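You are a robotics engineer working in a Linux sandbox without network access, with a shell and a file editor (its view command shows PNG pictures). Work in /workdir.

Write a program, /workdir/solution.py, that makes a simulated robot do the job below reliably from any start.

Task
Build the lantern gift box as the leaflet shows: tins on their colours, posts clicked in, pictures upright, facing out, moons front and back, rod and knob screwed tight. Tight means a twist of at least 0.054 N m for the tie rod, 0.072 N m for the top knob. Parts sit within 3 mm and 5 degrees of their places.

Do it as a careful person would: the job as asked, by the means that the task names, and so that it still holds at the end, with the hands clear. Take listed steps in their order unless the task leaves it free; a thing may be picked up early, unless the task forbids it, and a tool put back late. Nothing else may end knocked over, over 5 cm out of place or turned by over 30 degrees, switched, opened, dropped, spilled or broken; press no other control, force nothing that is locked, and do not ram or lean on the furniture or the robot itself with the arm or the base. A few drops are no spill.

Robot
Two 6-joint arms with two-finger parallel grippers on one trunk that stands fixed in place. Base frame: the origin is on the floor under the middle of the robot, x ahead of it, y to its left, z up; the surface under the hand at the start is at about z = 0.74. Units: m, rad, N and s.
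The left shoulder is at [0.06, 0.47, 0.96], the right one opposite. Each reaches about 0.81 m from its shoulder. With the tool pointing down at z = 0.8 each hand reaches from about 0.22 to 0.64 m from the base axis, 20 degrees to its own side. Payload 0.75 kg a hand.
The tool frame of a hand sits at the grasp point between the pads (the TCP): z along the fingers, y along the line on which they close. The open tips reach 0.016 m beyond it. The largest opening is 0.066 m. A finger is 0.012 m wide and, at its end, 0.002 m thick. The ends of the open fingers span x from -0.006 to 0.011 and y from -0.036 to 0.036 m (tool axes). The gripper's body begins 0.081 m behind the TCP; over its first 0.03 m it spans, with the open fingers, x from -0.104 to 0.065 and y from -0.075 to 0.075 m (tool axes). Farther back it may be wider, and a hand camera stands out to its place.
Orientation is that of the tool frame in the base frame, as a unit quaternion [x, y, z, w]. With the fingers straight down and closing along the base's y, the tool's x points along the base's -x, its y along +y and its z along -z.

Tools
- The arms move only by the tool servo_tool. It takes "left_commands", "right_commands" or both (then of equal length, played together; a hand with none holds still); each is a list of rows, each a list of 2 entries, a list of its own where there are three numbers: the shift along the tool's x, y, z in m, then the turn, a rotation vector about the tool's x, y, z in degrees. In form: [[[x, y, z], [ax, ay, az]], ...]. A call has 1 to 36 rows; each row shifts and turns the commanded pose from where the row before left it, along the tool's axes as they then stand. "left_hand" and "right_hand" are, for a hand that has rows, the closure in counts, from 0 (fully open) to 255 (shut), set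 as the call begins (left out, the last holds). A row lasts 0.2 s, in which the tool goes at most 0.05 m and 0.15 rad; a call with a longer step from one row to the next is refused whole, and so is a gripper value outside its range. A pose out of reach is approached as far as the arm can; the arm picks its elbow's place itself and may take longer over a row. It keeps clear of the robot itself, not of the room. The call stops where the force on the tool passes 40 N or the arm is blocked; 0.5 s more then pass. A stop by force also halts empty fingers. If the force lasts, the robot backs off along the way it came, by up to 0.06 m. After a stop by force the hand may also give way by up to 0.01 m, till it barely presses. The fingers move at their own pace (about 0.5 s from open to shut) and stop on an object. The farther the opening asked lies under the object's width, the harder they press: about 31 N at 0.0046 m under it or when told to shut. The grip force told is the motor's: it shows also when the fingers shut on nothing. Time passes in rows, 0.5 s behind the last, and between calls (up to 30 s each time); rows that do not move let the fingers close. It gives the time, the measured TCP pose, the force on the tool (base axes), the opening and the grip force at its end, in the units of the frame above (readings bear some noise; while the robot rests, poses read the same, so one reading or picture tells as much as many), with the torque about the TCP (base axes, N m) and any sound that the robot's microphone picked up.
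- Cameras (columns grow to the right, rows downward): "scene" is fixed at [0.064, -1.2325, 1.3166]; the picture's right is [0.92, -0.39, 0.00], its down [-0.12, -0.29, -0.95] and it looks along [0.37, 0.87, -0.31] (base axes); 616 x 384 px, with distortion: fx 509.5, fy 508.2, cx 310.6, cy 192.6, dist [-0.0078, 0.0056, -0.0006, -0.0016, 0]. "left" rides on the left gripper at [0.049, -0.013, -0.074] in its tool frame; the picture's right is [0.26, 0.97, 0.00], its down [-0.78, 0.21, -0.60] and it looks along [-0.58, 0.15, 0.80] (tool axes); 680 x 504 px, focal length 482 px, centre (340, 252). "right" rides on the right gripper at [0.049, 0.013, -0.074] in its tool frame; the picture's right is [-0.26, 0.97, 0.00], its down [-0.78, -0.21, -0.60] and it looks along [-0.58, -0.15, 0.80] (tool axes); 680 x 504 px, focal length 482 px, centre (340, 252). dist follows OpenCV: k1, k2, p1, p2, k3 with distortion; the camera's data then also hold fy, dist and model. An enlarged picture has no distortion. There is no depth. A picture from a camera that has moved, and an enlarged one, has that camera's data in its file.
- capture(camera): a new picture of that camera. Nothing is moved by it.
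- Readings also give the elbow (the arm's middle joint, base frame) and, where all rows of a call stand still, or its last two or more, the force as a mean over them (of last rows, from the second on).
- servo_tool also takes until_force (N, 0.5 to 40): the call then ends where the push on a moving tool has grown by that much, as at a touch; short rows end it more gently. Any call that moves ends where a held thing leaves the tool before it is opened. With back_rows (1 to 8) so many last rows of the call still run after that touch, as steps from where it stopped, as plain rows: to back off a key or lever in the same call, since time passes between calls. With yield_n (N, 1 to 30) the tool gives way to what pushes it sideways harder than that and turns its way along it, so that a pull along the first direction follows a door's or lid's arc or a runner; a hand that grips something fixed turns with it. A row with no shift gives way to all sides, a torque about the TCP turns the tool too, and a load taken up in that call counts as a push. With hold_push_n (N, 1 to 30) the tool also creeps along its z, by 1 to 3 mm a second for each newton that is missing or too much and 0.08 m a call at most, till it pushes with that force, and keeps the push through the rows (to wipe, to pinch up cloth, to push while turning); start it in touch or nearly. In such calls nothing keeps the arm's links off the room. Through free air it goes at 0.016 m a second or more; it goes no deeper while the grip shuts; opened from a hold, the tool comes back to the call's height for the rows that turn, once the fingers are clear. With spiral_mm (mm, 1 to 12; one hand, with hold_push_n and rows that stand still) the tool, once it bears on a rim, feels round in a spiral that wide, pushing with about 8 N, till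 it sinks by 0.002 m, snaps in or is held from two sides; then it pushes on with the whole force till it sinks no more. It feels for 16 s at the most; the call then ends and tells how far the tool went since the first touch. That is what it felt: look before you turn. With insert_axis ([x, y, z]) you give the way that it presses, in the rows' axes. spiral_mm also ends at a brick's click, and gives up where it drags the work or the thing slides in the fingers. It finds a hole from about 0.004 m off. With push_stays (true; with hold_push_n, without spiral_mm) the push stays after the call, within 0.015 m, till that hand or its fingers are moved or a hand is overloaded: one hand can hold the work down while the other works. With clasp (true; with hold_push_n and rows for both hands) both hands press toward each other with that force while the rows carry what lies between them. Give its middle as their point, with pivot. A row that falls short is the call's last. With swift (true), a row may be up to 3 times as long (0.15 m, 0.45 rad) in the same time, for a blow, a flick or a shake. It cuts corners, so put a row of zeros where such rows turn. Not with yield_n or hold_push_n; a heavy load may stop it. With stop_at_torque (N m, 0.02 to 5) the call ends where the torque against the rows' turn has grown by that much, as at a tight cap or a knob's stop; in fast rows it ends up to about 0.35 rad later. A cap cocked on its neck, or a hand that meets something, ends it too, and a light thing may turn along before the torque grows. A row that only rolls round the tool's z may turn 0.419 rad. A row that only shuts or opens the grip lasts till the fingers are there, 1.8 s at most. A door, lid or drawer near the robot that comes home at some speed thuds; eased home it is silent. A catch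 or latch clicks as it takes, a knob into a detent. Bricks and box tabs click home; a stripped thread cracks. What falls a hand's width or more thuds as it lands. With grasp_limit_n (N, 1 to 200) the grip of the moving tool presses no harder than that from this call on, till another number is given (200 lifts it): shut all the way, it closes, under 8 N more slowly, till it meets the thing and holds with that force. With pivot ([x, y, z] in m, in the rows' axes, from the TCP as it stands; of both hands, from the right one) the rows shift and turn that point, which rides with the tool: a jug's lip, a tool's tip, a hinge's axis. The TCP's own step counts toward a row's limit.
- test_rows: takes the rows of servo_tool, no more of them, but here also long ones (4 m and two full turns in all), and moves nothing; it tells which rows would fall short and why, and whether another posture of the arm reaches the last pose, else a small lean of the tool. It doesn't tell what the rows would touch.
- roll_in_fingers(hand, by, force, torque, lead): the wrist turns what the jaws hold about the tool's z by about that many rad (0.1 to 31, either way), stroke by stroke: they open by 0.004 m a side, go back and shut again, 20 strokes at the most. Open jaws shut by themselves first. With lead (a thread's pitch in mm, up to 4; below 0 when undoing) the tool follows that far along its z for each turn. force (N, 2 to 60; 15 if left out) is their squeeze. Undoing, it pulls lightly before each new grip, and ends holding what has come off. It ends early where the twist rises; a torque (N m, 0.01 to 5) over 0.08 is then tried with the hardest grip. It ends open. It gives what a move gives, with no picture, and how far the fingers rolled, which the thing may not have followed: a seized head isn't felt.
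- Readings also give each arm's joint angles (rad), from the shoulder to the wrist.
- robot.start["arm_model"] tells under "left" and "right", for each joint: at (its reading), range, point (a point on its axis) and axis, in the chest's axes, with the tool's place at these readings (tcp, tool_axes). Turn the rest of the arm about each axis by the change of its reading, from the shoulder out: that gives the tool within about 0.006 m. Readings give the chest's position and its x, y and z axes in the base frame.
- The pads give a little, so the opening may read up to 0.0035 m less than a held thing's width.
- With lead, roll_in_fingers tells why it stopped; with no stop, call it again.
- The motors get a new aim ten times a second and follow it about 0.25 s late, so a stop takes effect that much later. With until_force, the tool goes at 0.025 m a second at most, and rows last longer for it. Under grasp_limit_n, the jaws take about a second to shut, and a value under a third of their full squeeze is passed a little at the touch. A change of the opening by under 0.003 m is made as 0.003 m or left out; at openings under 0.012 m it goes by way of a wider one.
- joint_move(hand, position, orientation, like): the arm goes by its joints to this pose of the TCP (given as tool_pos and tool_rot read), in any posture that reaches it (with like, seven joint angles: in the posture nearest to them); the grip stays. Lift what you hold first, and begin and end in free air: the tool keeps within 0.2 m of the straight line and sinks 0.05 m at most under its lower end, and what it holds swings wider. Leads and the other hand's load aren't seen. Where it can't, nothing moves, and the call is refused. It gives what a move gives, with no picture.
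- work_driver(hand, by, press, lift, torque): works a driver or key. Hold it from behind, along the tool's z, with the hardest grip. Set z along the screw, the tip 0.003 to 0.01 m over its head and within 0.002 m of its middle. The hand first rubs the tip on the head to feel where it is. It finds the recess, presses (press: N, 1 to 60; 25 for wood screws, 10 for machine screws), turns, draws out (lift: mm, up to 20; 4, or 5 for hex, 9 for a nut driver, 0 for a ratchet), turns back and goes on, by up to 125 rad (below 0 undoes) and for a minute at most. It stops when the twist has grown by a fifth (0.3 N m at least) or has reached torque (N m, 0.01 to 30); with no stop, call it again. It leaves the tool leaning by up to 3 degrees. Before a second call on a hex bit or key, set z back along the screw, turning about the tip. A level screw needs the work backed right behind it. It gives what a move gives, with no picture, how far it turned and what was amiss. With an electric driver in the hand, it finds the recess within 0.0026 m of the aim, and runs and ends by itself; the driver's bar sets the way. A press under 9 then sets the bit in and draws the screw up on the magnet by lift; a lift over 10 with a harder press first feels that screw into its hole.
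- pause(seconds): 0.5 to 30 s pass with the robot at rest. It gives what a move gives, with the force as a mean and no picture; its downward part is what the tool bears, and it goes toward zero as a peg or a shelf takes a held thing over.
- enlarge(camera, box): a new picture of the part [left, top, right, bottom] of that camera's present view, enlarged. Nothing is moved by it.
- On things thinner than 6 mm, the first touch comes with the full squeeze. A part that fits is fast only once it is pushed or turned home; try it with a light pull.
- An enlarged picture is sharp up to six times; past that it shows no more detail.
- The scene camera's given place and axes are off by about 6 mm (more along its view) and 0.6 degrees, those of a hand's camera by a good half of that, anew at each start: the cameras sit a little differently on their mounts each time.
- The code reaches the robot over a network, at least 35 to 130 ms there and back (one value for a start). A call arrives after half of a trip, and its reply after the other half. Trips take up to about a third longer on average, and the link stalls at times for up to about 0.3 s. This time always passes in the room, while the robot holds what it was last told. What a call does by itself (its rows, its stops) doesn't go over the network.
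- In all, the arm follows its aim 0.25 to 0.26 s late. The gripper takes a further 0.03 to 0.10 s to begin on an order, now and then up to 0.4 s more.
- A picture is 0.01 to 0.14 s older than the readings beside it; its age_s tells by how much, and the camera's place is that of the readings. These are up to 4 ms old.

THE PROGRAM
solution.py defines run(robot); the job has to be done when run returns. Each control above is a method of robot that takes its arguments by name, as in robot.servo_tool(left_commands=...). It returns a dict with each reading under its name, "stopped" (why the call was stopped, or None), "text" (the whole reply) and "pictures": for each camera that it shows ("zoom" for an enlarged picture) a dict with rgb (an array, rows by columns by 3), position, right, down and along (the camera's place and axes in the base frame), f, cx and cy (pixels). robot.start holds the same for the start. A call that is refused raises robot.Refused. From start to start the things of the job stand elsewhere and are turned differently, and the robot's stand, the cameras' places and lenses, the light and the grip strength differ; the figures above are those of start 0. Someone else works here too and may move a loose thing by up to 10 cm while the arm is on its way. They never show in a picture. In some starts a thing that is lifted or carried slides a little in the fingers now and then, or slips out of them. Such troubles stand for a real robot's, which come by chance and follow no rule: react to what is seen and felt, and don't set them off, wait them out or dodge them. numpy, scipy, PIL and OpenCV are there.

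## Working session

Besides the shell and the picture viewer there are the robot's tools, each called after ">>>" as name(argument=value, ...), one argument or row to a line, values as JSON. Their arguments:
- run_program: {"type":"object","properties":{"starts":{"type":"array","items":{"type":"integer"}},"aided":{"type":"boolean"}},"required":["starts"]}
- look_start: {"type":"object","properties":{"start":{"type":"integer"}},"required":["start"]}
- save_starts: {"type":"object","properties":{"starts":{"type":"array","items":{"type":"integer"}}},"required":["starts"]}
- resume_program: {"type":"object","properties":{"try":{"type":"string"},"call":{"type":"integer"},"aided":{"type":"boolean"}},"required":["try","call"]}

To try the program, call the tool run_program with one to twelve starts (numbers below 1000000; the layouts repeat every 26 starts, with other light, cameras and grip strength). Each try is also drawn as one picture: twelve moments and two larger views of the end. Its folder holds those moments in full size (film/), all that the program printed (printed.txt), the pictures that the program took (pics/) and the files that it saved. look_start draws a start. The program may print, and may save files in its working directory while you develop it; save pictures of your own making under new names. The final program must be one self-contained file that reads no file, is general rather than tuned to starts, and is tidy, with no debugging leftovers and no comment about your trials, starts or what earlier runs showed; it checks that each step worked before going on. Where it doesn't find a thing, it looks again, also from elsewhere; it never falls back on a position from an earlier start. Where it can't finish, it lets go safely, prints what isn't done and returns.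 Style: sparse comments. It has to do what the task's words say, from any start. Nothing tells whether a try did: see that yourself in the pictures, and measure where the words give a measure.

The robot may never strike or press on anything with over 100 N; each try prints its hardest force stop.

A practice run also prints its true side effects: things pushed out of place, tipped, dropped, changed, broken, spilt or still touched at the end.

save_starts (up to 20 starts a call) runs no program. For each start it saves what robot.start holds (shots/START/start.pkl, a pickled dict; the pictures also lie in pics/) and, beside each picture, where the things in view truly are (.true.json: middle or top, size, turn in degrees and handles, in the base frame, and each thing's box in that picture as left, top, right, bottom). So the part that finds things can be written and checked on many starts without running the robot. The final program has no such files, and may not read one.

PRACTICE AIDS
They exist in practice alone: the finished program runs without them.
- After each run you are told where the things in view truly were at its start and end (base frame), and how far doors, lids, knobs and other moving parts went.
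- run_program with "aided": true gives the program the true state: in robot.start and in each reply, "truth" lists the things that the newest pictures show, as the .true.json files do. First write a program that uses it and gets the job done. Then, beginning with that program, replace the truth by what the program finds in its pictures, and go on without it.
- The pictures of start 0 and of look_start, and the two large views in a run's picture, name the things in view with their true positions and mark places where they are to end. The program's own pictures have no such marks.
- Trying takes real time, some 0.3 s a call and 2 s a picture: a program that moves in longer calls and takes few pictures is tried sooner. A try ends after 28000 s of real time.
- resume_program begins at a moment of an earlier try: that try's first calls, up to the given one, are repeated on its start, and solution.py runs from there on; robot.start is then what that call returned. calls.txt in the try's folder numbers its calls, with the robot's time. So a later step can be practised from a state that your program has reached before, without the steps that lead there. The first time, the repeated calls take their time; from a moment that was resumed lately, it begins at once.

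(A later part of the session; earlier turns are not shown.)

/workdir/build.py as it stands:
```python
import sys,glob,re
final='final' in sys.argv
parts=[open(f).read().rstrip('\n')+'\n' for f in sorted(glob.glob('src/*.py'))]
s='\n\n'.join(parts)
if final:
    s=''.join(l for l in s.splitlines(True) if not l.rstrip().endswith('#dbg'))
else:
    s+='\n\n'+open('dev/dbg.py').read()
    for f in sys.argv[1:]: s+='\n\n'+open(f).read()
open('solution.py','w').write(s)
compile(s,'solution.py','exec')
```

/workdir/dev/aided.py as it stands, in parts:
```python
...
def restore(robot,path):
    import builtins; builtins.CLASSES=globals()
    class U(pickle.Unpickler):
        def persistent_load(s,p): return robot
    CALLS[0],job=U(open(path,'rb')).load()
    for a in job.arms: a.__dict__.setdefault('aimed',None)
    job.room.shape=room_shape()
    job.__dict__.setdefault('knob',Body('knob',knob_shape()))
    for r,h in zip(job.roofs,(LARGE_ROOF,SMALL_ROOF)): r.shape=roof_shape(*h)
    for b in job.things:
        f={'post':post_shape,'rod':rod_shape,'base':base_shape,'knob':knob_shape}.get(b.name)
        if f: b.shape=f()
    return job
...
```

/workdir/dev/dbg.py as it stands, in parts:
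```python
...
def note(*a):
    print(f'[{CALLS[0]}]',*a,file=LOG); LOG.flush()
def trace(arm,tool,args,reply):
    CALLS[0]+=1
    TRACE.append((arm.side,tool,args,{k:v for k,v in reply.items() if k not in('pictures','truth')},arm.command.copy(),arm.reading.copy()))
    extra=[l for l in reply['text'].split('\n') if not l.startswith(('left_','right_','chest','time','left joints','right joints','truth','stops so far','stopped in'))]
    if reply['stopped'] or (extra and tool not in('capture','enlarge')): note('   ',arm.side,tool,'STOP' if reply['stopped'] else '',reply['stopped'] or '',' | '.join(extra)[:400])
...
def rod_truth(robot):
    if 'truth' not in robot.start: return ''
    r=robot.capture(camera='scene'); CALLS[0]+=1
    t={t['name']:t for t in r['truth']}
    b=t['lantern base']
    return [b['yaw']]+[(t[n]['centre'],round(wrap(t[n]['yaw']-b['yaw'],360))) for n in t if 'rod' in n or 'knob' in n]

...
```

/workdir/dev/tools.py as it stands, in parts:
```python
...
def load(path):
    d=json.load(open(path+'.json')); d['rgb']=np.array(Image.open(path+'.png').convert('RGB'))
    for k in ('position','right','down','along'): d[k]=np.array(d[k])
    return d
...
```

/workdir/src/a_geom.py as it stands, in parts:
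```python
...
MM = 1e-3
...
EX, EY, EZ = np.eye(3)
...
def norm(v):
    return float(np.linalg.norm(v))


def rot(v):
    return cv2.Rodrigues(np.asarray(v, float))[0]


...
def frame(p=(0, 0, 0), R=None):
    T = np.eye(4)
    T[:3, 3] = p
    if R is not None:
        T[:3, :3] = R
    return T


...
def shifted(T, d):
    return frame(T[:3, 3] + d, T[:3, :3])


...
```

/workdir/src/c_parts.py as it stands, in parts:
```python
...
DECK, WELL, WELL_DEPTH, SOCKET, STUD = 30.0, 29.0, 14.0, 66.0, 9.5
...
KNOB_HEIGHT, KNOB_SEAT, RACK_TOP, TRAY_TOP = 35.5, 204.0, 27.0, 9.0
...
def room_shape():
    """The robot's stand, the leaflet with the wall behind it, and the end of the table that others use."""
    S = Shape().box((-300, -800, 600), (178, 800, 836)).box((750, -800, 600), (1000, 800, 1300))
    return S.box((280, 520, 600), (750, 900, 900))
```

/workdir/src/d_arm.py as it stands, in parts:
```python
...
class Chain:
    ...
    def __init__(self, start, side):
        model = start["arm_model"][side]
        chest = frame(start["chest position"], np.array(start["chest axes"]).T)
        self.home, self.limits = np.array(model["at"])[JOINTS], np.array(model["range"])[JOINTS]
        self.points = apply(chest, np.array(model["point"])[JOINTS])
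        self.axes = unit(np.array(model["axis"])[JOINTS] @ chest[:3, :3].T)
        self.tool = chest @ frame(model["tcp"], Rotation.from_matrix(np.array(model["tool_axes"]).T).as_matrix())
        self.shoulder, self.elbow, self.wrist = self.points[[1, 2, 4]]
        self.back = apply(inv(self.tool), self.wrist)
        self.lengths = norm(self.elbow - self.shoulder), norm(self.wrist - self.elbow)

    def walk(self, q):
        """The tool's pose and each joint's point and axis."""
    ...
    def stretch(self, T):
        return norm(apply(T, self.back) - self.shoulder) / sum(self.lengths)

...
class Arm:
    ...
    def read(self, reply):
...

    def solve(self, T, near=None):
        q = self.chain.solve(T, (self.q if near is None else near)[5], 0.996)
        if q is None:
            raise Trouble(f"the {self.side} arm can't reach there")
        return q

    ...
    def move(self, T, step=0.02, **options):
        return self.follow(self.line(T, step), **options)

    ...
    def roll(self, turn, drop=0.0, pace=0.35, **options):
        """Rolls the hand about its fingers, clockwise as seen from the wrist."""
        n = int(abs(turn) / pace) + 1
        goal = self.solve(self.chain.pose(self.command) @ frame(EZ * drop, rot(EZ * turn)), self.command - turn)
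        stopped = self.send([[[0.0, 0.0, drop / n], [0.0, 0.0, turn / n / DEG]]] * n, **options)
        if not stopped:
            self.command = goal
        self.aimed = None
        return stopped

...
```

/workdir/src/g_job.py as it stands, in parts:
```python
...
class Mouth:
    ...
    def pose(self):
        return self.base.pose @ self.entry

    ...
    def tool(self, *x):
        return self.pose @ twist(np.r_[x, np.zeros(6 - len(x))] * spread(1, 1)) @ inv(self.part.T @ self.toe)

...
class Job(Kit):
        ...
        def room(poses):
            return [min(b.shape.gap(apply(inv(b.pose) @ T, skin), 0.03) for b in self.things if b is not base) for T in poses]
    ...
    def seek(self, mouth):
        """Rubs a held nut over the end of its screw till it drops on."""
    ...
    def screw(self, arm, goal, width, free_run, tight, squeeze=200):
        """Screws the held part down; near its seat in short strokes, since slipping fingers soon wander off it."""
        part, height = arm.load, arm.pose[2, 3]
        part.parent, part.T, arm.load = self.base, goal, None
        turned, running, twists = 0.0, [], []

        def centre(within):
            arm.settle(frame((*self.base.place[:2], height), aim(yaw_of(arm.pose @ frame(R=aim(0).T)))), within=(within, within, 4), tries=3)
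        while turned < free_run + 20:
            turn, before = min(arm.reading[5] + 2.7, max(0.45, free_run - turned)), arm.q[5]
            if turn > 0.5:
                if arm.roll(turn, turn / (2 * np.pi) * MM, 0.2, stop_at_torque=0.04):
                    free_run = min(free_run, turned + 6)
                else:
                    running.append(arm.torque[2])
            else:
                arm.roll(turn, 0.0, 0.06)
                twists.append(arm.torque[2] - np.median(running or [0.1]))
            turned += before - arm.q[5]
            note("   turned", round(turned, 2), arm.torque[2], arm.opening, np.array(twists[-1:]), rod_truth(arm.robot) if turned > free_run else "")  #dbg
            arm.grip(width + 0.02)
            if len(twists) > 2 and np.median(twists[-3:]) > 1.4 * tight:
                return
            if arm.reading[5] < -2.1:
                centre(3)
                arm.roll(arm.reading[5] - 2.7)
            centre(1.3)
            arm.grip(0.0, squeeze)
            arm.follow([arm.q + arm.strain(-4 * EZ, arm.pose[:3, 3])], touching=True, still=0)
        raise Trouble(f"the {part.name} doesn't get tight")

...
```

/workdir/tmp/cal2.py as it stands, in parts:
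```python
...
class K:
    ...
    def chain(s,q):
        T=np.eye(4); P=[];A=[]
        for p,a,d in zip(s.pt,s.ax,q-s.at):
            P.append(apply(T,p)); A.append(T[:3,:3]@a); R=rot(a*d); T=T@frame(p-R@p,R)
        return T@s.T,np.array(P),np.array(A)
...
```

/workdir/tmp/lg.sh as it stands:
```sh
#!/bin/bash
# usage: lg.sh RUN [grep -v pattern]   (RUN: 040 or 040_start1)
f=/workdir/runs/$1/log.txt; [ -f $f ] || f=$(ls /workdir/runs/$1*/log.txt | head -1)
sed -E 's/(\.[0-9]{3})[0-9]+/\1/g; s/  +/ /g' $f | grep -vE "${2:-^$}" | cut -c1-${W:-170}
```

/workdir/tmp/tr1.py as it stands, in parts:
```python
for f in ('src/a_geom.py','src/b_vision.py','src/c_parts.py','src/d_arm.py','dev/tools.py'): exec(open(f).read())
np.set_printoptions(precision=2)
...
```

```bash
cd /workdir; cat src/b_vision.py
```

```text
# ---------------------------------------------------------------- edge models

# Colour contrasts: weights on R, G, B whose sum is higher inside an edge than outside.
ANY = np.zeros(3)
RED = np.array([0.7, -0.7, 0.0])
GOLD = np.array([0.0, 0.7, -0.7])
WARM = np.array([0.7, 0.0, -0.7])
BRIGHT = np.full(3, 0.58)
DARK = -BRIGHT
# Colours by hue, its tolerance and the least saturation.
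HUES = {"red": (0, 11, 0.42), "orange": (22, 10, 0.45), "gold": (44, 13, 0.42), "green": (130, 25, 0.3),
        "purple": (275, 30, 0.22), "blue": (219, 18, 0.42)}


class Shape:
    """Convex solids that hide things, and the edges and colours that show in pictures (sizes in mm)."""

    def __init__(self):
        self.solids, self.hulls, self.rows, self.lathes, self.marks = [], [], [], [], []

    def mark(self, colour, points, weight=1.0):
        """Points that show a colour or, with a negative weight, don't."""
        self.marks.append((colour, np.array(points, float) * MM, weight))
        return self

    def solid(self, points):
        points = np.asarray(points, float) * MM
        hull = ConvexHull(points)
        self.hulls.append(hull)
        planes = np.unique(hull.equations.round(7), axis=0)
        middle = (points.min(0) + points.max(0)) / 2
        self.solids.append((planes, middle, np.linalg.norm(points - middle, axis=1).max()))
        return self

    def samples(self, P, tangent, inward, n1, n2, contrast):
        """An edge shows where just one of the faces n1 and n2 looks at the camera."""
        columns = [P * MM, unit(tangent), unit(inward), unit(n1), unit(n2), contrast]
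        self.rows.append(np.hstack([np.broadcast_to(c, P.shape) for c in columns]))

    def line(self, a, b, inward, n1, n2=ANY, contrast=ANY):
        a, b = np.array(a, float), np.array(b, float)
        length = norm(b - a)
        trim = min(1.0, 0.2 * length) / length
        t = np.linspace(trim, 1 - trim, int(np.clip(length / 0.7, 4, 120)))[:, None]
        self.samples(a + t * (b - a), b - a, inward, n1, n2, contrast)

    def outline(self, corners, normal, contrast, hole=False):
        corners = np.array(corners, float)
        for a, b in zip(corners, np.roll(corners, -1, 0)):
            inward = np.cross(normal, b - a)
            inward *= np.sign(inward @ (corners.mean(0) - a)) * (-1 if hole else 1)
            self.line(a, b, inward, normal, contrast=contrast)

    def circle(self, centre, r, contrast, hole=False, normal=EZ, rim=False):
        t = np.linspace(0, 2 * np.pi, int(np.clip(8 * r, 24, 120)), endpoint=False)
        out = np.c_[np.cos(t), np.sin(t), 0 * t]
        inward = -out - normal if rim else out if hole else -out
        self.samples(centre + r * out, np.cross(EZ, out), inward, normal, out if rim else ANY, contrast)

    def box(self, lo, hi, contrast=None):
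        self.solid(list(itertools.product(*zip(lo, hi))))
        if contrast is not None:
            for k, s, t in itertools.product(range(3), (0, 1), (0, 1)):
                i, j = (k + 1) % 3, (k + 2) % 3
                a, b = np.array(lo, float), np.array(hi, float)
                a[i] = b[i] = (lo, hi)[s][i]
                a[j] = b[j] = (lo, hi)[t][j]
                n1, n2 = np.eye(3)[i] * (2 * s - 1), np.eye(3)[j] * (2 * t - 1)
                self.line(a, b, -n1 - n2, n1, n2, contrast)
        return self

    def lathe(self, profile, contrast=None):
        """A convex body of revolution about z, given as (radius, height) pairs."""
        t = np.arange(16) * np.pi / 8
        self.solid(np.vstack([np.c_[r * np.cos(t), r * np.sin(t), 0 * t + z] for r, z in profile]))
        if contrast is not None:
            self.lathes += [(np.array(a) * MM, np.array(b) * MM, contrast) for a, b in zip(profile, profile[1:])]
        return self

    def edges(self, eye):
        """Rows of point, tangent, inward direction and contrast for the edges that face the eye."""
        if len(self.rows) != 1:
            self.rows = [np.vstack(self.rows + [np.zeros((0, 18))])]
        E = self.rows[0]
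        view = unit(eye - E[:, :3])
        d1, d2 = (E[:, 9:12] * view).sum(1), (E[:, 12:15] * view).sum(1)
        flat = ~E[:, 12:15].any(1)
        keep = np.where(flat, d1 > 0.12, (d1 > 0) != (d2 > 0))
        out = [np.c_[E[keep, :9], E[keep, 15:]]]
        for (r0, z0), (r1, z1), contrast in self.lathes:
            nr, nz = unit([z1 - z0, r0 - r1])
            c = (nr * r0 + nz * (z0 - eye[2])) / (nr * np.hypot(eye[0], eye[1]) + 1e-12)
            if abs(c) < 0.98:
                length = np.hypot(r1 - r0, z1 - z0) / MM
                trim = min(1.0 / length, 0.2)
                t = np.linspace(trim, 1 - trim, int(np.clip(length / 0.7, 4, 150)))[:, None]
                for side in (-1, 1):
                    phi = np.arctan2(eye[1], eye[0]) + side * np.arccos(c)
                    radial = np.array([np.cos(phi), np.sin(phi), 0])
                    a, b = r0 * radial + z0 * EZ, r1 * radial + z1 * EZ
                    rest = np.r_[unit(b - a), -nr * radial - nz * EZ, contrast]
                    out.append(np.c_[a + t * (b - a), np.tile(rest, (len(t), 1))])
        return np.vstack(out)

    def skin(self):
        """Points all over the surface, some 8 mm apart."""
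        points = []
        for hull in self.hulls:
            for a, b, c in hull.points[hull.simplices]:
                n = int(max(norm(a - b), norm(b - c), norm(c - a)) / 0.005) + 2
                u, v = (x.ravel() / (n - 1) for x in np.indices((n, n)))
                points.append((a + u[:, None] * (b - a) + v[:, None] * (c - a))[u + v < 1.001])
        points = np.vstack(points)
        thinned = points[np.unique(points // 0.008, axis=0, return_index=True)[1]]
        return np.vstack([thinned] + [hull.points[hull.vertices] for hull in self.hulls])

    def ball(self):
        points = np.vstack([hull.points for hull in self.hulls])
        middle = (points.min(0) + points.max(0)) / 2
        return middle, np.linalg.norm(points - middle, axis=1).max()

    def gap(self, P, limit):
        """A lower bound for the distance of the points from the solids, up to a limit."""
        for planes, middle, radius in self.solids:
            near = P[((P - middle) ** 2).sum(1) < (radius + max(limit, 0)) ** 2]
            if len(near):
                limit = min(limit, (near @ planes[:, :3].T + planes[:, 3]).max(1).min())
        return limit

    def hides(self, eye, P, margin):
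        hidden = np.zeros(len(P), bool)
        D = P - eye
        length = np.linalg.norm(D, axis=1)
        D = D / length[:, None]
        for planes, middle, radius in self.solids:
            m = middle - eye
            along = np.clip(D @ m, 0, length)
            near = np.flatnonzero((m @ m - 2 * along * (D @ m) + along ** 2 < (radius + 0.004) ** 2) & ~hidden)
            if len(near):
                slope = D[near] @ planes[:, :3].T
                slope[np.abs(slope) < 1e-9] = 1e-9
                t = (margin - planes[:, :3] @ eye - planes[:, 3]) / slope
                enter = np.where(slope < 0, t, 0.003).max(1)
                leave = np.where(slope > 0, t, np.inf).min(1)
                hidden[near] = enter < np.minimum(leave, length[near] - max(6 * margin, 0))
        return hidden


class Body:
    """A pose, relative to a parent if it has one, and what is to be seen there."""

    def __init__(self, name, shape=None, T=None, parent=None):
        self.name, self.shape, self.parent = name, shape, parent
        self.T = np.eye(4) if T is None else T

    @property
    def pose(self):
        return self.T if self.parent is None else self.parent.pose @ self.T

    @property
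    def place(self):
        return self.pose[:3, 3]

    def attach(self, parent):
        pose = self.pose
        self.parent, self.T = parent, rigid(pose if parent is None else inv(parent.pose) @ pose)

    def rides_on(self, other):
        return self is other or (self.parent is not None and self.parent.rides_on(other))


class View:
    def __init__(self, picture, camera, blockers=()):
        self.camera, self.rgb, self.blockers = camera, picture["rgb"], blockers
        self.image = cv2.GaussianBlur(self.rgb.astype(np.float32), (0, 0), 0.8)
        self.f, self.centre = picture["f"], np.array([picture["cx"], picture["cy"]]) - 0.5
        self.size = np.array(self.rgb.shape[1::-1])

    def project(self, P):
        C = apply(inv(self.camera.pose), P)
        return C[..., :2] / np.maximum(C[..., 2:], 1e-4) * self.f + self.centre

    def inside(self, uv, margin=4):
        return ((uv > margin) & (uv < self.size - margin)).all(-1)

    def ray(self, uv):
        uv = np.asarray(uv, float)
        return np.concatenate([(uv - self.centre) / self.f, np.ones_like(uv[..., :1])], -1) @ self.camera.pose[:3, :3].T

    def onto(self, uv, z):
        d, eye = self.ray(uv), self.camera.place
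        return eye + d * (z - eye[2]) / np.minimum(d[..., 2:], -1e-6)

    def sample(self, uv, image=None):
        uv = uv.astype(np.float32)
        return cv2.remap(self.image if image is None else image, uv[..., 0], uv[..., 1], cv2.INTER_LINEAR, borderMode=cv2.BORDER_REPLICATE)

    def tints(self):
        hue, saturation, value = cv2.cvtColor(self.image / 255, cv2.COLOR_RGB2HSV).transpose(2, 0, 1)
        tints = {name: (np.abs(wrap(hue - h, 360)) < within) & (saturation > least) & (value > 0.12)
                 for name, (h, within, least) in HUES.items()}
        tints.update(dark=value < 0.26, vivid=tints["orange"] | tints["green"] | tints["purple"])
        return {name: tint.astype(np.float32) for name, tint in tints.items()}

    def shows(self, colour, P):
        return self.sample(self.project(P)[None], self.tints[colour])[0]

    def scan(self, marks, scene, stances, places, height):
        """How well colour marks agree with the picture for each stance moved to each place; what is hidden doesn't count."""
        rows, columns = np.mgrid[4:self.size[1]:8, 4:self.size[0]:8]
        free = self.clear(self.onto(np.c_[columns.ravel(), rows.ravel()], height), scene, margin=0.002)
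        free = cv2.resize(free.reshape(rows.shape).astype(np.float32), tuple(self.size))
        free[[0, -1]] = free[:, [0, -1]] = 0
        score = np.zeros((len(stances), len(places)))
        for colour, P, weight in marks:
            vote = weight * free * cv2.GaussianBlur(2 * self.tints[colour] - 1, (0, 0), 2.5)
            for k, T in enumerate(stances):
                score[k] += self.sample(self.project(apply(T, P) + places[:, None]), vote).sum(1)
        return score / sum(abs(weight) * len(P) for _, P, weight in marks)

    def clear(self, P, scene, owner=None, margin=0.0008):
        """Which of these points lie in the picture with nothing before them."""
        free = self.inside(self.project(P))
        for body in [*self.blockers, *scene]:
            i = np.flatnonzero(free)
            if len(i) and body.shape is not None:
                back = inv(body.pose)
                free[i] = ~body.shape.hides(apply(back, self.camera.place), apply(back, P[i]),
                                            -0.00015 if body is owner else margin)
        return free

    def edges(self, body, scene, spacing=4.0):
        """The body's visible edges: points in its own frame, outward picture normals, contrasts."""
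        pose = body.pose
        E = body.shape.edges(apply(inv(pose), self.camera.place))
        P = apply(pose, E[:, :3])
        uv = self.project(P)
        tangent = unit(self.project(P + 1e-4 * E[:, 3:6] @ pose[:3, :3].T) - uv)
        normal = np.c_[-tangent[:, 1], tangent[:, 0]]
        inward = self.project(P + 1e-4 * E[:, 6:9] @ pose[:3, :3].T) - uv
        normal *= np.where((normal * inward).sum(1) > 0, -1, 1)[:, None]
        i = np.flatnonzero(self.inside(uv))
        cells = np.c_[uv[i] // spacing, np.round(normal[i] * 1.2)]
        i = i[np.unique(cells, axis=0, return_index=True)[1]] if len(i) else i
        i = i[self.clear(P[i], scene, body)]
        return E[i, :3], normal[i], E[i, 9:]

    def search(self, uv, normal, contrast, reach):
        """Offsets along the normals to the best edge within reach, and where there is one."""
        step = 0.5 if reach < 7 else 1.0
        t = np.arange(-np.ceil(reach) - 2, np.ceil(reach) + 2.01, step)
        line = uv[:, None] + t[None, :, None] * normal[:, None]
        side = normal[:, None, ::-1] * [-1, 1]
        profile = sum(self.sample(line + s * side) for s in (-1.6, 0, 1.6)) / 3
        k = int(1 / step)
        change, t = profile[:, :-2 * k] - profile[:, 2 * k:], t[k:-k]
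        g = np.where(contrast.any(1)[:, None], (change * contrast[:, None]).sum(2), np.linalg.norm(change, axis=2))
        peak = (g[:, 1:-1] >= g[:, :-2]) & (g[:, 1:-1] > g[:, 2:]) & (g[:, 1:-1] > 4.0)
        score = np.where(peak, np.sqrt(np.abs(g[:, 1:-1])) * np.exp(-0.5 * (t[1:-1] / reach) ** 2), 0)
        best, i = score.argmax(1) + 1, np.arange(len(uv))
        a, b, c = g[i, best - 1], g[i, best], g[i, best + 1]
        return t[best] + 0.5 * step * (a - c) / np.minimum(a - 2 * b + c, -1e-6), peak.any(1)

    def rate(self, bodies, scene, moves, blur):
        """How well the bodies' edges lie on the picture's after each of these moves in the room."""
        rows = [(apply(b.pose, P), n, c) for b in bodies for P, n, c in [self.edges(b, scene, 4.0)]]
        P, normal, contrast = (np.vstack(x)[::1 + sum(len(r[0]) for r in rows) // 400] for x in zip(*rows))
        if not len(P):
            return np.zeros(len(moves))
        uv = self.project(P @ moves[:, :3, :3].transpose(0, 2, 1) + moves[:, None, :3, 3])
        soft = cv2.GaussianBlur(self.image, (0, 0), blur)
        change = self.sample(uv - 1.3 * blur * normal, soft) - self.sample(uv + 1.3 * blur * normal, soft)
        g = np.where(contrast.any(1), np.maximum((change * contrast).sum(2), 0), 0.5 * np.linalg.norm(change, axis=2))
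        return (g / (g + 20)).sum(1)

    def slide(self, bodies, scene, reach, rolls=(0.0,)):
        """The shift (px) and roll about the picture's middle that lay the bodies' edges best on the picture."""
        rows = [(self.project(apply(b.pose, P)), n, c) for b in bodies for P, n, c in [self.edges(b, scene, 6.0)]]
        uv, normal, contrast = (np.vstack(x) for x in zip(*rows))
        if len(uv) < 6:
            return np.zeros(2), 0.0
        k = max(2, int(np.ceil(reach / 24)))
        small = cv2.GaussianBlur(cv2.resize(self.image, None, fx=1 / k, fy=1 / k, interpolation=cv2.INTER_AREA), (0, 0), 0.9)
        r = int(np.ceil(reach / k))
        pad = r + 40
        gx, gy = (np.pad(cv2.Sobel(small, -1, *d) / 4, ((pad, pad), (pad, pad), (0, 0))) for d in ((1, 0), (0, 1)))
        pick = np.linspace(0, len(uv) - 1, min(len(uv), 350)).astype(int)
        offsets = np.arange(-r, r + 1)
        nearness = np.exp(-0.15 * (offsets[:, None] ** 2 + offsets ** 2) / r ** 2)
        best = (-np.inf, np.zeros(2), 0.0)
        for roll in rolls:
            turn = rot(EZ * roll)[:2, :2]
            at = np.round(((uv[pick] - self.centre) @ turn.T + self.centre + 0.5) / k - 0.5).astype(int) + pad
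            total = np.zeros_like(nearness)
            for (x, y), n, c in zip(at, normal[pick] @ turn.T, contrast[pick]):
                window = np.s_[y - r:y + r + 1, x - r:x + r + 1]
                change = -n[0] * gx[window] - n[1] * gy[window]
                if change.shape[:2] == total.shape:
                    g = np.maximum(change @ c, 0) if c.any() else 0.5 * np.linalg.norm(change, axis=2)
                    total += g / (g + 10)
            total *= nearness
            y, x = np.unravel_index(total.argmax(), total.shape)
            if total[y, x] > best[0]:
                best = (total[y, x], np.array([x - r, y - r], float) * k, roll)
        return best[1:]


class Loose:
    """How far a body may be off (mm and degrees along the axes of a pivot frame that rides on it)."""

    def __init__(self, body, shift, turn, pivot=None):
        self.body = body
        self.sigma = spread(shift, turn)
        self.pivot = np.eye(4) if pivot is None else pivot
        self.start = body.T @ self.pivot

    @property
    def offset(self):
        return untwist(inv(self.start) @ self.body.T @ self.pivot)

    def undo(self):
        self.body.T = rigid(self.start @ inv(self.pivot))

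    def hunt(self, views, targets, scene, shift, turn, steps=6):
        """Starts from the pose, of a grid around the present one, that suits the pictures best."""
        reach = spread(shift, turn)
        grid = np.array(list(itertools.product(*(np.linspace(-1, 1, 2 * steps + 1) if r else [0.0] for r in reach))))
        moves = np.tile(np.eye(4), (len(grid), 1, 1))
        moves[:, :3, 3], moves[:, :3, :3] = (grid * reach)[:, :3], Rotation.from_rotvec((grid * reach)[:, 3:]).as_matrix()
        pivot = self.body.pose @ self.pivot
        score = 1e-9
        for view in views:
            blur = np.clip(0.45 * reach[:3].max() / steps * view.f / norm(view.camera.place - pivot[:3, 3]), 1.2, 8)
            score = score + view.rate(targets, scene, pivot @ moves @ inv(pivot), blur)
        best = (score * (1 - 0.08 * np.linalg.norm(grid, axis=1))).argmax()
        self.start = self.body.T @ self.pivot @ moves[best]
        self.undo()
        return (grid[best] * reach / spread(1, 1))[reach > 0]  #dbg


class Fit:
    """Moves the loose bodies and cameras till the targets' edges lie on those in the views."""

    def __init__(self, views, targets, loose, scene, reaches=(8, 5, 3, 2)):
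        self.loose, self.matches = loose, []
        weight = np.concatenate([1 / x.sigma for x in loose])
        self.information = np.diag(weight ** 2)
        for n, reach in enumerate(reaches):
            if n < 2 or n == len(reaches) - 1:
                found = [(v, b) + v.edges(b, scene) for v in views for b in targets]
            self.matches = []
            for view, body, P, normal, contrast in found:
                if len(P):
                    scale = max(1.0, view.f / 480) ** (0.9 if n < len(reaches) - 1 else 0.5)
                    uv = view.project(apply(body.pose, P))
                    offset, ok = view.search(uv, normal, contrast, reach * scale)
                    goal = uv + offset[:, None] * normal
                    self.matches.append((view, body, P[ok], normal[ok], goal[ok], len(P), scale))
            for share in (0.6, 0.35, 0.22, 0.18):
                self.improve(weight, reach * share)

    def improve(self, weight, slack):
        H = np.diag(weight ** 2)
        g = -weight ** 2 * np.concatenate([x.offset for x in self.loose])
        for view, body, P, normal, goal, _, scale in self.matches:
            P = apply(body.pose, P)
            miss = ((goal - view.project(P)) * normal).sum(1)
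            J = self.slope(view, body, P, normal)
            w = 1 / (1 + (miss / (slack * scale)) ** 2) ** 2 / (scale * max(1.0, 2 * slack)) ** 2
            H += J.T @ (J * w[:, None])
            g += J.T @ (w * miss)
        self.information = H
        for x, step in zip(self.loose, np.linalg.solve(H, g).reshape(-1, 6)):
            x.body.T = rigid(x.body.T @ x.pivot @ twist(step) @ inv(x.pivot))

    def slope(self, view, body, P, normal):
        camera = view.camera.pose
        C = apply(inv(camera), P)
        d = np.c_[normal, -(normal * C[:, :2]).sum(1) / C[:, 2]] * view.f / C[:, 2:]
        return self.along(P, d @ camera[:3, :3].T, body, view.camera)

    def along(self, P, d, body, other):
        columns = []
        for x in self.loose:
            sign = body.rides_on(x.body) - other.rides_on(x.body)
            T = x.body.pose @ x.pivot
            columns.append(sign * np.c_[d @ T[:3, :3], np.cross(P - T[:3, 3], d) @ T[:3, :3]])
        return np.hstack(columns)

    def support(self, body=None, view=None):
        """How many expected edge points were found in place, and their share."""
        hits = total = 0
        for v, b, P, normal, goal, count, scale in self.matches:
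            if body in (None, b) and view in (None, v):
                hits += int((np.abs(((goal - v.project(apply(b.pose, P))) * normal).sum(1)) < 0.9 * scale).sum())
                total += count
        return hits, hits / max(total, 1)

    def doubt(self, point, body, other):
        """Standard deviations of where a point of one body lies to another, along the room's axes."""
        J = self.along(np.tile(point, (3, 1)), np.eye(3), body, other)
        return np.sqrt(np.diag(J @ np.linalg.solve(self.information, J.T)))

    def covariance(self, body):
        i = 6 * [x.body for x in self.loose].index(body)
        return np.linalg.inv(self.information)[i:i + 6, i:i + 6]

    def undo(self):
        for x in self.loose:
            x.undo()
```

```bash
cd /workdir; python - <<'E'
import re
p='src/d_arm.py'; s=open(p).read()
s=s.replace("""        self.lengths = norm(self.elbow - self.shoulder), norm(self.wrist - self.elbow)
""","""        self.lengths = norm(self.elbow - self.shoulder), norm(self.wrist - self.elbow)
        self.sense = np.sign(self.axes[5] @ self.tool[:3, 2])
""")
s=s.replace("""    def solve(self, T, near=None):
        q = self.chain.solve""","""    @property
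    def wound(self):
        \"\"\"How far the hand is rolled clockwise from the middle of its range.\"\"\"
        return self.chain.sense * self.reading[5]

    def solve(self, T, near=None):
        q = self.chain.solve""")
s=s.replace("rot(EZ * turn)), self.command - turn)","rot(EZ * turn)), self.command + self.chain.sense * turn)")
open(p,'w').write(s)
p='src/g_job.py'; s=open(p).read()
s=s.replace("turn, before = min(arm.reading[5] + 2.7, max(0.45, free_run - turned)), arm.q[5]","turn, before = min(2.7 - arm.wound, max(0.45, free_run - turned)), arm.wound")
s=s.replace("turned += before - arm.q[5]","turned += arm.wound - before")
s=s.replace("""            if arm.reading[5] < -2.1:
                centre(3)
                arm.roll(arm.reading[5] - 2.7)""","""            if arm.wound > 2.1:
                centre(3)
                arm.roll(-2.7 - arm.wound)""")
s=s.replace('rod_truth(arm.robot) if turned > free_run else ""','rod_truth(arm.robot)')
open(p,'w').write(s)
p='dev/aided.py'; s=open(p).read()
s=s.replace("    job.room.shape=room_shape()\n","    job.room.shape=room_shape()\n    for a in job.arms: a.chain.sense=np.sign(a.chain.axes[5] @ a.chain.tool[:3, 2])\n")
open(p,'w').write(s)
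E
cat > dev/e12.py <<'E'
@guarded
def run(robot):
    job=restore(robot,'/workdir/runs/041_start0/seek.pkl')
    arm=job.right; knob=job.knob
    note(arm.chain.sense, job.left.chain.sense, arm.wound, arm.chain.stretch(arm.pose), arm.pose[:3,3])
    goal=frame(EZ*(DECK+KNOB_SEAT)*MM)
    job.screw(arm, goal, 0.029, 25, 0.072, 14)
    arm.move(shifted(arm.pose, EZ * 0.03), 0.015, still=0)
E
python build.py dev/aided.py dev/e12.py; grep -n "755\|756" runs/041_start0/calls.txt | head -5; head -3 runs/041_start0/calls.txt; tail -4 runs/041_start0/calls.txt
```

```text
344:344 756.1 s servo_tool
755:755 1413.9 s capture
756:756 1419.8 s servo_tool
1 8.2 s servo_tool
2 11.9 s servo_tool
3 15.6 s servo_tool
754 1413.8 s capture
755 1413.9 s capture
756 1419.8 s servo_tool
757 1422.1 s servo_tool
```

>>> resume_program(
  try="041_start0",
  call=755,
  aided=true,
)

```text
start 0: the program ran to its end; ended at 1943 s after 301 calls; force stops 0; side effects: none; picture: runs/042_start0/film.png
truly, at the start (base frame, m): lantern base middle [0.548, -0.011, 0.76], turned -102.0 degrees; tea tin middle [0.447, 0.213, 0.799], turned -90.0 degrees; tea tin middle [0.447, 0.349, 0.799], turned -90.0 degrees; tea tin middle [0.447, 0.145, 0.799], turned -90.0 degrees; tea tin middle [0.447, 0.281, 0.799], turned -90.0 degrees; moon panel middle [0.602, 0.316, 0.815], turned -90.0 degrees; blossom panel middle [0.602, 0.18, 0.815], turned -90.0 degrees; moon panel middle [0.665, 0.316, 0.815], turned -90.0 degrees; blossom panel middle [0.665, 0.18, 0.815], turned -90.0 degrees; large roof middle [0.635, -0.305, 0.775], turned -91.0 degrees; small roof middle [0.428, -0.205, 0.766], turned 127.0 degrees; corner post middle [0.522, 0.3, 0.825], turned -90.0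 degrees; corner post middle [0.522, 0.248, 0.825], turned -90.0 degrees; corner post middle [0.522, 0.196, 0.825], turned -90.0 degrees; corner post middle [0.522, 0.144, 0.825], turned -90.0 degrees; tie rod middle [0.522, 0.352, 0.852], turned -90.0 degrees
truly, at the end (base frame, m): lantern base middle [0.286, -0.005, 0.76], turned -91.0 degrees; tea tin middle [0.258, 0.024, 0.8], turned -134.0 degrees; tea tin middle [0.257, -0.034, 0.8], turned -93.0 degrees; tea tin middle [0.314, -0.034, 0.8], turned -134.0 degrees; tea tin middle [0.316, 0.023, 0.8], turned -137.0 degrees; moon panel middle [0.353, -0.006, 0.836], turned 89.0 degrees; blossom panel middle [0.286, -0.071, 0.836], turned -1.0 degrees; moon panel middle [0.22, -0.005, 0.836], turned -91.0 degrees; blossom panel middle [0.287, 0.061, 0.836], turned 179.0 degrees; large roof middle [0.286, -0.005, 0.92], turned -1.0 degrees; small roof middle [0.286, -0.006, 0.958], turned 179.0 degrees; corner post middle [0.219, -0.07, 0.83], turned 90.0 degrees; corner post middle [0.351, -0.072, 0.83], turned 88.0 degrees; corner post middle [0.221, 0.062, 0.83], turned -91.0 degrees; tie rod middle [0.286, -0.005, 0.879], turned -76.0 degrees; top knob middle [0.286, -0.005, 0.994], turned 35.0 degrees
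```

```bash
cd /workdir; W=220 tmp/lg.sh 042 'push|settle|viewpoint|^ \[' | tail -70; cat runs/042_start0/printed.txt | tail
```

```text
[755] 1.0 -1.0 1.095 0.946 [ 0.29 -0.01 1.01]
[757] turned 1.59 0.1 0.026 [] [-91.0, ([0.286, -0.006, 0.879], 15), ([0.286, -0.006, 1.0], -106)]
[765] turned 6.96 0.08 0.027 [] [-91.0, ([0.286, -0.005, 0.879], 15), ([0.286, -0.005, 0.999], -53)]
[773] turned 12.35 0.08 0.027 [] [-91.0, ([0.286, -0.005, 0.879], 15), ([0.286, -0.005, 0.998], -1)]
[782] turned 17.73 0.09 0.027 [] [-91.0, ([0.286, -0.005, 0.879], 15), ([0.286, -0.005, 0.997], 50)]
[789] turned 23.11 0.13 0.027 [] [-91.0, ([0.286, -0.005, 0.879], 15), ([0.286, -0.005, 0.996], 102)]
[796] turned 24.98 0.14 0.027 [] [-91.0, ([0.286, -0.005, 0.879], 15), ([0.286, -0.005, 0.996], -6)]
[801] turned 25.43 0.09 0.027 [-0.01] [-91.0, ([0.286, -0.005, 0.879], 15), ([0.286, -0.005, 0.996], -32)]
[806] turned 25.88 0.09 0.027 [-0.01] [-91.0, ([0.286, -0.005, 0.879], 15), ([0.286, -0.005, 0.996], -58)]
[814] turned 26.33 0.13 0.027 [0.04] [-91.0, ([0.286, -0.005, 0.879], 15), ([0.286, -0.005, 0.996], -84)]
[820] turned 26.77 0.1 0.027 [0.01] [-91.0, ([0.286, -0.005, 0.879], 15), ([0.286, -0.005, 0.996], -110)]
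[825] turned 27.22 0.1 0.027 [0.01] [-91.0, ([0.286, -0.005, 0.879], 15), ([0.286, -0.005, 0.996], -135)]
[833] turned 27.66 0.1 0.027 [0.01] [-91.0, ([0.286, -0.005, 0.879], 15), ([0.286, -0.005, 0.996], -160)]
[838] turned 28.1 0.08 0.027 [-0.01] [-91.0, ([0.286, -0.005, 0.879], 15), ([0.286, -0.005, 0.996], 174)]
[845] turned 28.55 0.12 0.027 [0.02] [-91.0, ([0.286, -0.005, 0.879], 15), ([0.286, -0.005, 0.996], 149)]
[851] turned 28.99 0.07 0.027 [-0.02] [-91.0, ([0.286, -0.005, 0.879], 15), ([0.286, -0.005, 0.995], 123)]
[858] turned 29.43 0.09 0.027 [-0.01] [-91.0, ([0.286, -0.005, 0.879], 15), ([0.286, -0.005, 0.995], 98)]
[863] turned 29.87 0.12 0.027 [0.02] [-91.0, ([0.286, -0.005, 0.879], 15), ([0.286, -0.005, 0.995], 73)]
[871] turned 30.32 0.12 0.027 [0.02] [-91.0, ([0.286, -0.005, 0.879], 15), ([0.286, -0.005, 0.995], 47)]
[876] turned 30.76 0.11 0.027 [0.01] [-91.0, ([0.286, -0.005, 0.879], 15), ([0.286, -0.005, 0.995], 21)]
[884] turned 31.2 0.12 0.027 [0.02] [-91.0, ([0.286, -0.005, 0.879], 15), ([0.286, -0.005, 0.995], -4)]
[889] turned 31.65 0.12 0.027 [0.02] [-91.0, ([0.286, -0.005, 0.879], 15), ([0.286, -0.005, 0.995], -30)]
[897] turned 32.09 0.09 0.027 [-0.01] [-91.0, ([0.286, -0.005, 0.879], 15), ([0.286, -0.005, 0.995], -55)]
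[902] turned 32.54 0.09 0.027 [-0.01] [-91.0, ([0.286, -0.005, 0.879], 15), ([0.286, -0.005, 0.995], -81)]
[907] turned 32.98 0.1 0.027 [0.01] [-91.0, ([0.286, -0.005, 0.879], 15), ([0.286, -0.005, 0.995], -107)]
[914] turned 33.42 0.11 0.027 [0.01] [-91.0, ([0.286, -0.005, 0.879], 15), ([0.286, -0.005, 0.995], -132)]
[920] turned 33.87 0.12 0.027 [0.02] [-91.0, ([0.286, -0.005, 0.879], 15), ([0.286, -0.005, 0.995], -157)]
[928] turned 34.31 0.09 0.027 [-0.01] [-91.0, ([0.286, -0.005, 0.879], 15), ([0.286, -0.005, 0.995], 177)]
[936] turned 34.75 0.13 0.027 [0.04] [-91.0, ([0.286, -0.005, 0.879], 15), ([0.286, -0.005, 0.995], 153)]
[942] turned 35.19 0.11 0.027 [0.01] [-91.0, ([0.286, -0.005, 0.879], 15), ([0.286, -0.005, 0.994], 128)]
[949] turned 35.64 0.09 0.027 [-0.01] [-91.0, ([0.286, -0.005, 0.879], 15), ([0.286, -0.005, 0.994], 102)]
[956] turned 36.08 0.1 0.027 [0.01] [-91.0, ([0.286, -0.005, 0.879], 15), ([0.286, -0.005, 0.994], 77)]
[961] turned 36.53 0.11 0.027 [0.01] [-91.0, ([0.286, -0.005, 0.879], 15), ([0.286, -0.005, 0.994], 53)]
[969] turned 36.97 0.11 0.027 [0.01] [-91.0, ([0.286, -0.005, 0.879], 15), ([0.286, -0.005, 0.994], 30)]
[976] turned 37.41 0.12 0.027 [0.02] [-91.0, ([0.286, -0.005, 0.879], 15), ([0.286, -0.005, 0.994], 5)]
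[981] turned 37.85 0.1 0.027 [0.01] [-91.0, ([0.286, -0.005, 0.879], 15), ([0.286, -0.005, 0.994], -20)]
[989] turned 38.3 0.12 0.027 [0.02] [-91.0, ([0.286, -0.005, 0.879], 15), ([0.286, -0.005, 0.994], -46)]
[995] turned 38.75 0.13 0.027 [0.04] [-91.0, ([0.286, -0.005, 0.879], 15), ([0.286, -0.005, 0.994], -71)]
[1000] turned 39.2 0.13 0.027 [0.04] [-91.0, ([0.286, -0.005, 0.879], 15), ([0.286, -0.005, 0.994], -97)]
[1008] turned 39.64 0.09 0.027 [-0.01] [-91.0, ([0.286, -0.005, 0.879], 15), ([0.286, -0.005, 0.994], -123)]
[1013] turned 40.09 0.13 0.027 [0.04] [-91.0, ([0.286, -0.005, 0.879], 15), ([0.286, -0.005, 0.994], -148)]
[1021] turned 40.52 0.12 0.027 [0.02] [-91.0, ([0.286, -0.005, 0.879], 15), ([0.286, -0.005, 0.994], -174)]
[1026] turned 40.97 0.11 0.027 [0.01] [-91.0, ([0.286, -0.005, 0.879], 15), ([0.286, -0.005, 0.994], 160)]
[1034] turned 41.41 0.12 0.027 [0.02] [-91.0, ([0.286, -0.005, 0.879], 15), ([0.286, -0.005, 0.993], 134)]
[1039] turned 41.85 0.17 0.027 [0.08] [-91.0, ([0.286, -0.005, 0.879], 15), ([0.286, -0.005, 0.993], 126)]
[1047] turned 42.29 0.22 0.027 [0.12] [-91.0, ([0.286, -0.005, 0.879], 15), ([0.286, -0.005, 0.994], 126)]
[1054] turned 42.72 0.22 0.027 [0.12] [-91.0, ([0.286, -0.005, 0.879], 15), ([0.286, -0.005, 0.994], 126)]
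[1056] END real 462
```

View /workdir/runs/042_start0/film.png

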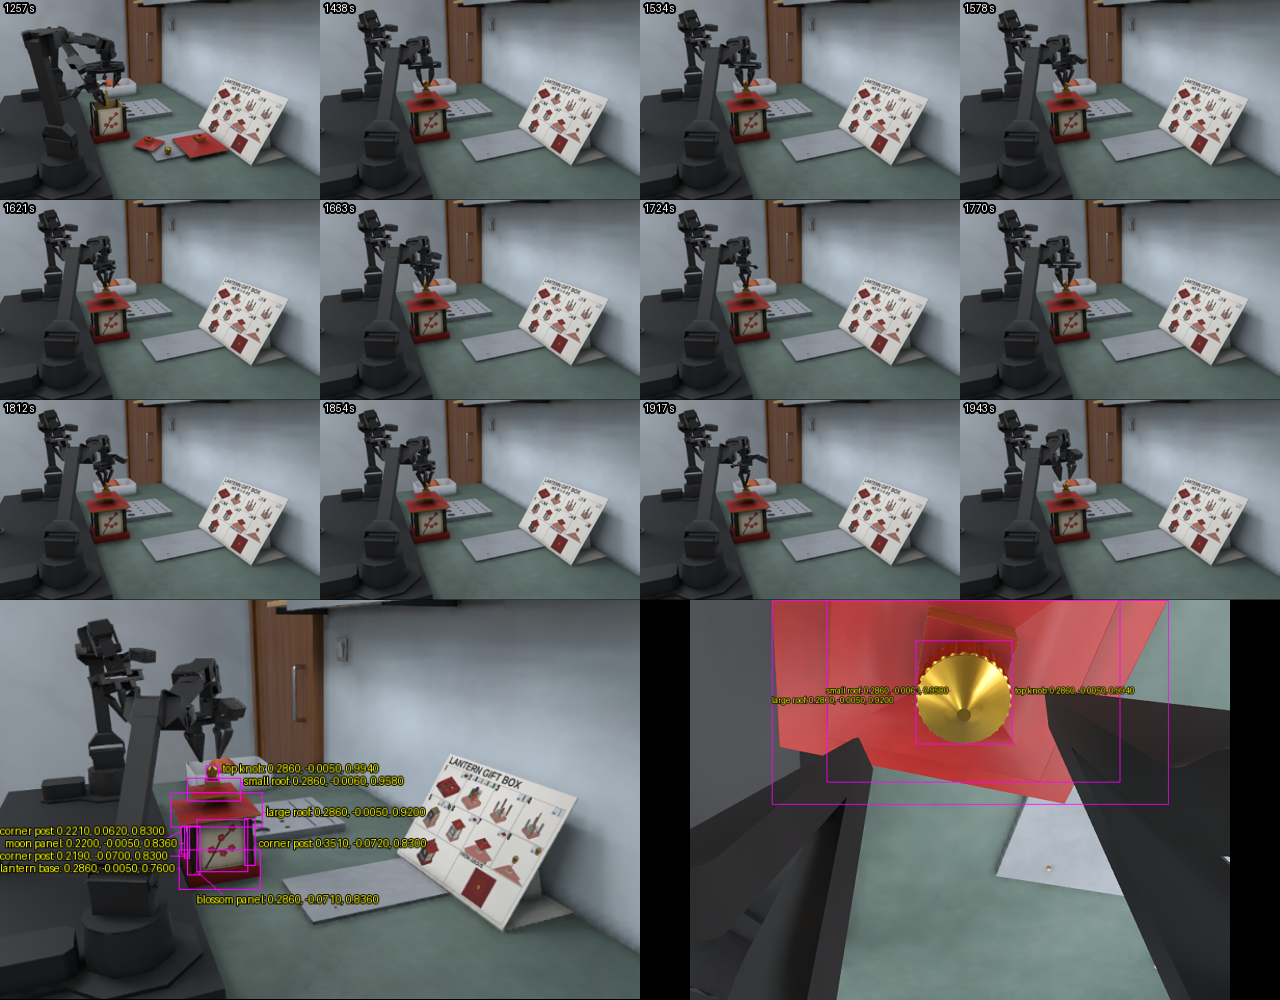

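```bash
cd /workdir; grep -h -i "snap\|sound\|heard" runs/023_start0/log.txt | head -3; cat tmp/lg.sh; python - <<'E'
import pickle
T=pickle.load(open('runs/042_start0/trace.pkl','rb'))
print(T[-1][3].keys()); print(T[-1][3]['text'])
E
```

```text
[175]     left servo_tool   heard: snap
[205]     left servo_tool   heard: snap
[235]     left servo_tool   heard: snap
#!/bin/bash
# usage: lg.sh RUN [grep -v pattern]   (RUN: 040 or 040_start1)
f=/workdir/runs/$1/log.txt; [ -f $f ] || f=$(ls /workdir/runs/$1*/log.txt | head -1)
sed -E 's/(\.[0-9]{3})[0-9]+/\1/g; s/  +/ /g' $f | grep -vE "${2:-^$}" | cut -c1-${W:-170}
dict_keys(['stopped', 'text', 'time', 'left_tool_pos', 'left_tool_rot', 'left_wrist_force', 'left_torque', 'left_opening', 'left_grasp_force', 'left_joint angles', 'left_elbow', 'right_tool_pos', 'right_tool_rot', 'right_wrist_force', 'right_torque', 'right_opening', 'right_grasp_force', 'right_joint angles', 'right_elbow', "right joints allow a turn about the tool's z of", 'chest position', 'chest axes'])
time: 1943.0
left_tool_pos: [0.1208, 0.0941, 1.1281]
left_tool_rot: [0.322, 0.938, -0.052, 0.121]
left_wrist_force: [0.7, 1.1, -1.2]
left_torque: [0.01, 0.0, -0.02]
left_opening: 0.02
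left_grasp_force: 0.0
left_joint angles: [1.506, -0.04, 0.0, 1.414, -0.183, 1.578, 0.826]
left_elbow: [0.0629, 0.4232, 1.2621]
right_tool_pos: [0.2839, -0.0076, 1.0377]
right_tool_rot: [0.511, 0.86, -0.004, 0.003]
right_wrist_force: [-4.9, -11.9, -4.9]
right_torque: [0.0, -0.04, 0.1]
right_opening: 0.0492
right_grasp_force: 0.2
right_joint angles: [1.121, 0.623, 0.0, 0.716, -0.005, 1.81, 2.19]
right_elbow: [0.1568, -0.2691, 1.169]
right joints allow a turn about the tool's z of: [0.698, -5.236]
chest position: [-0.0, 0.0, 0.9601]
chest axes: [[1.0, 0.0, 0.0], [0.0, 1.0, 0.0], [0.0, 0.0, 1.0]]
```

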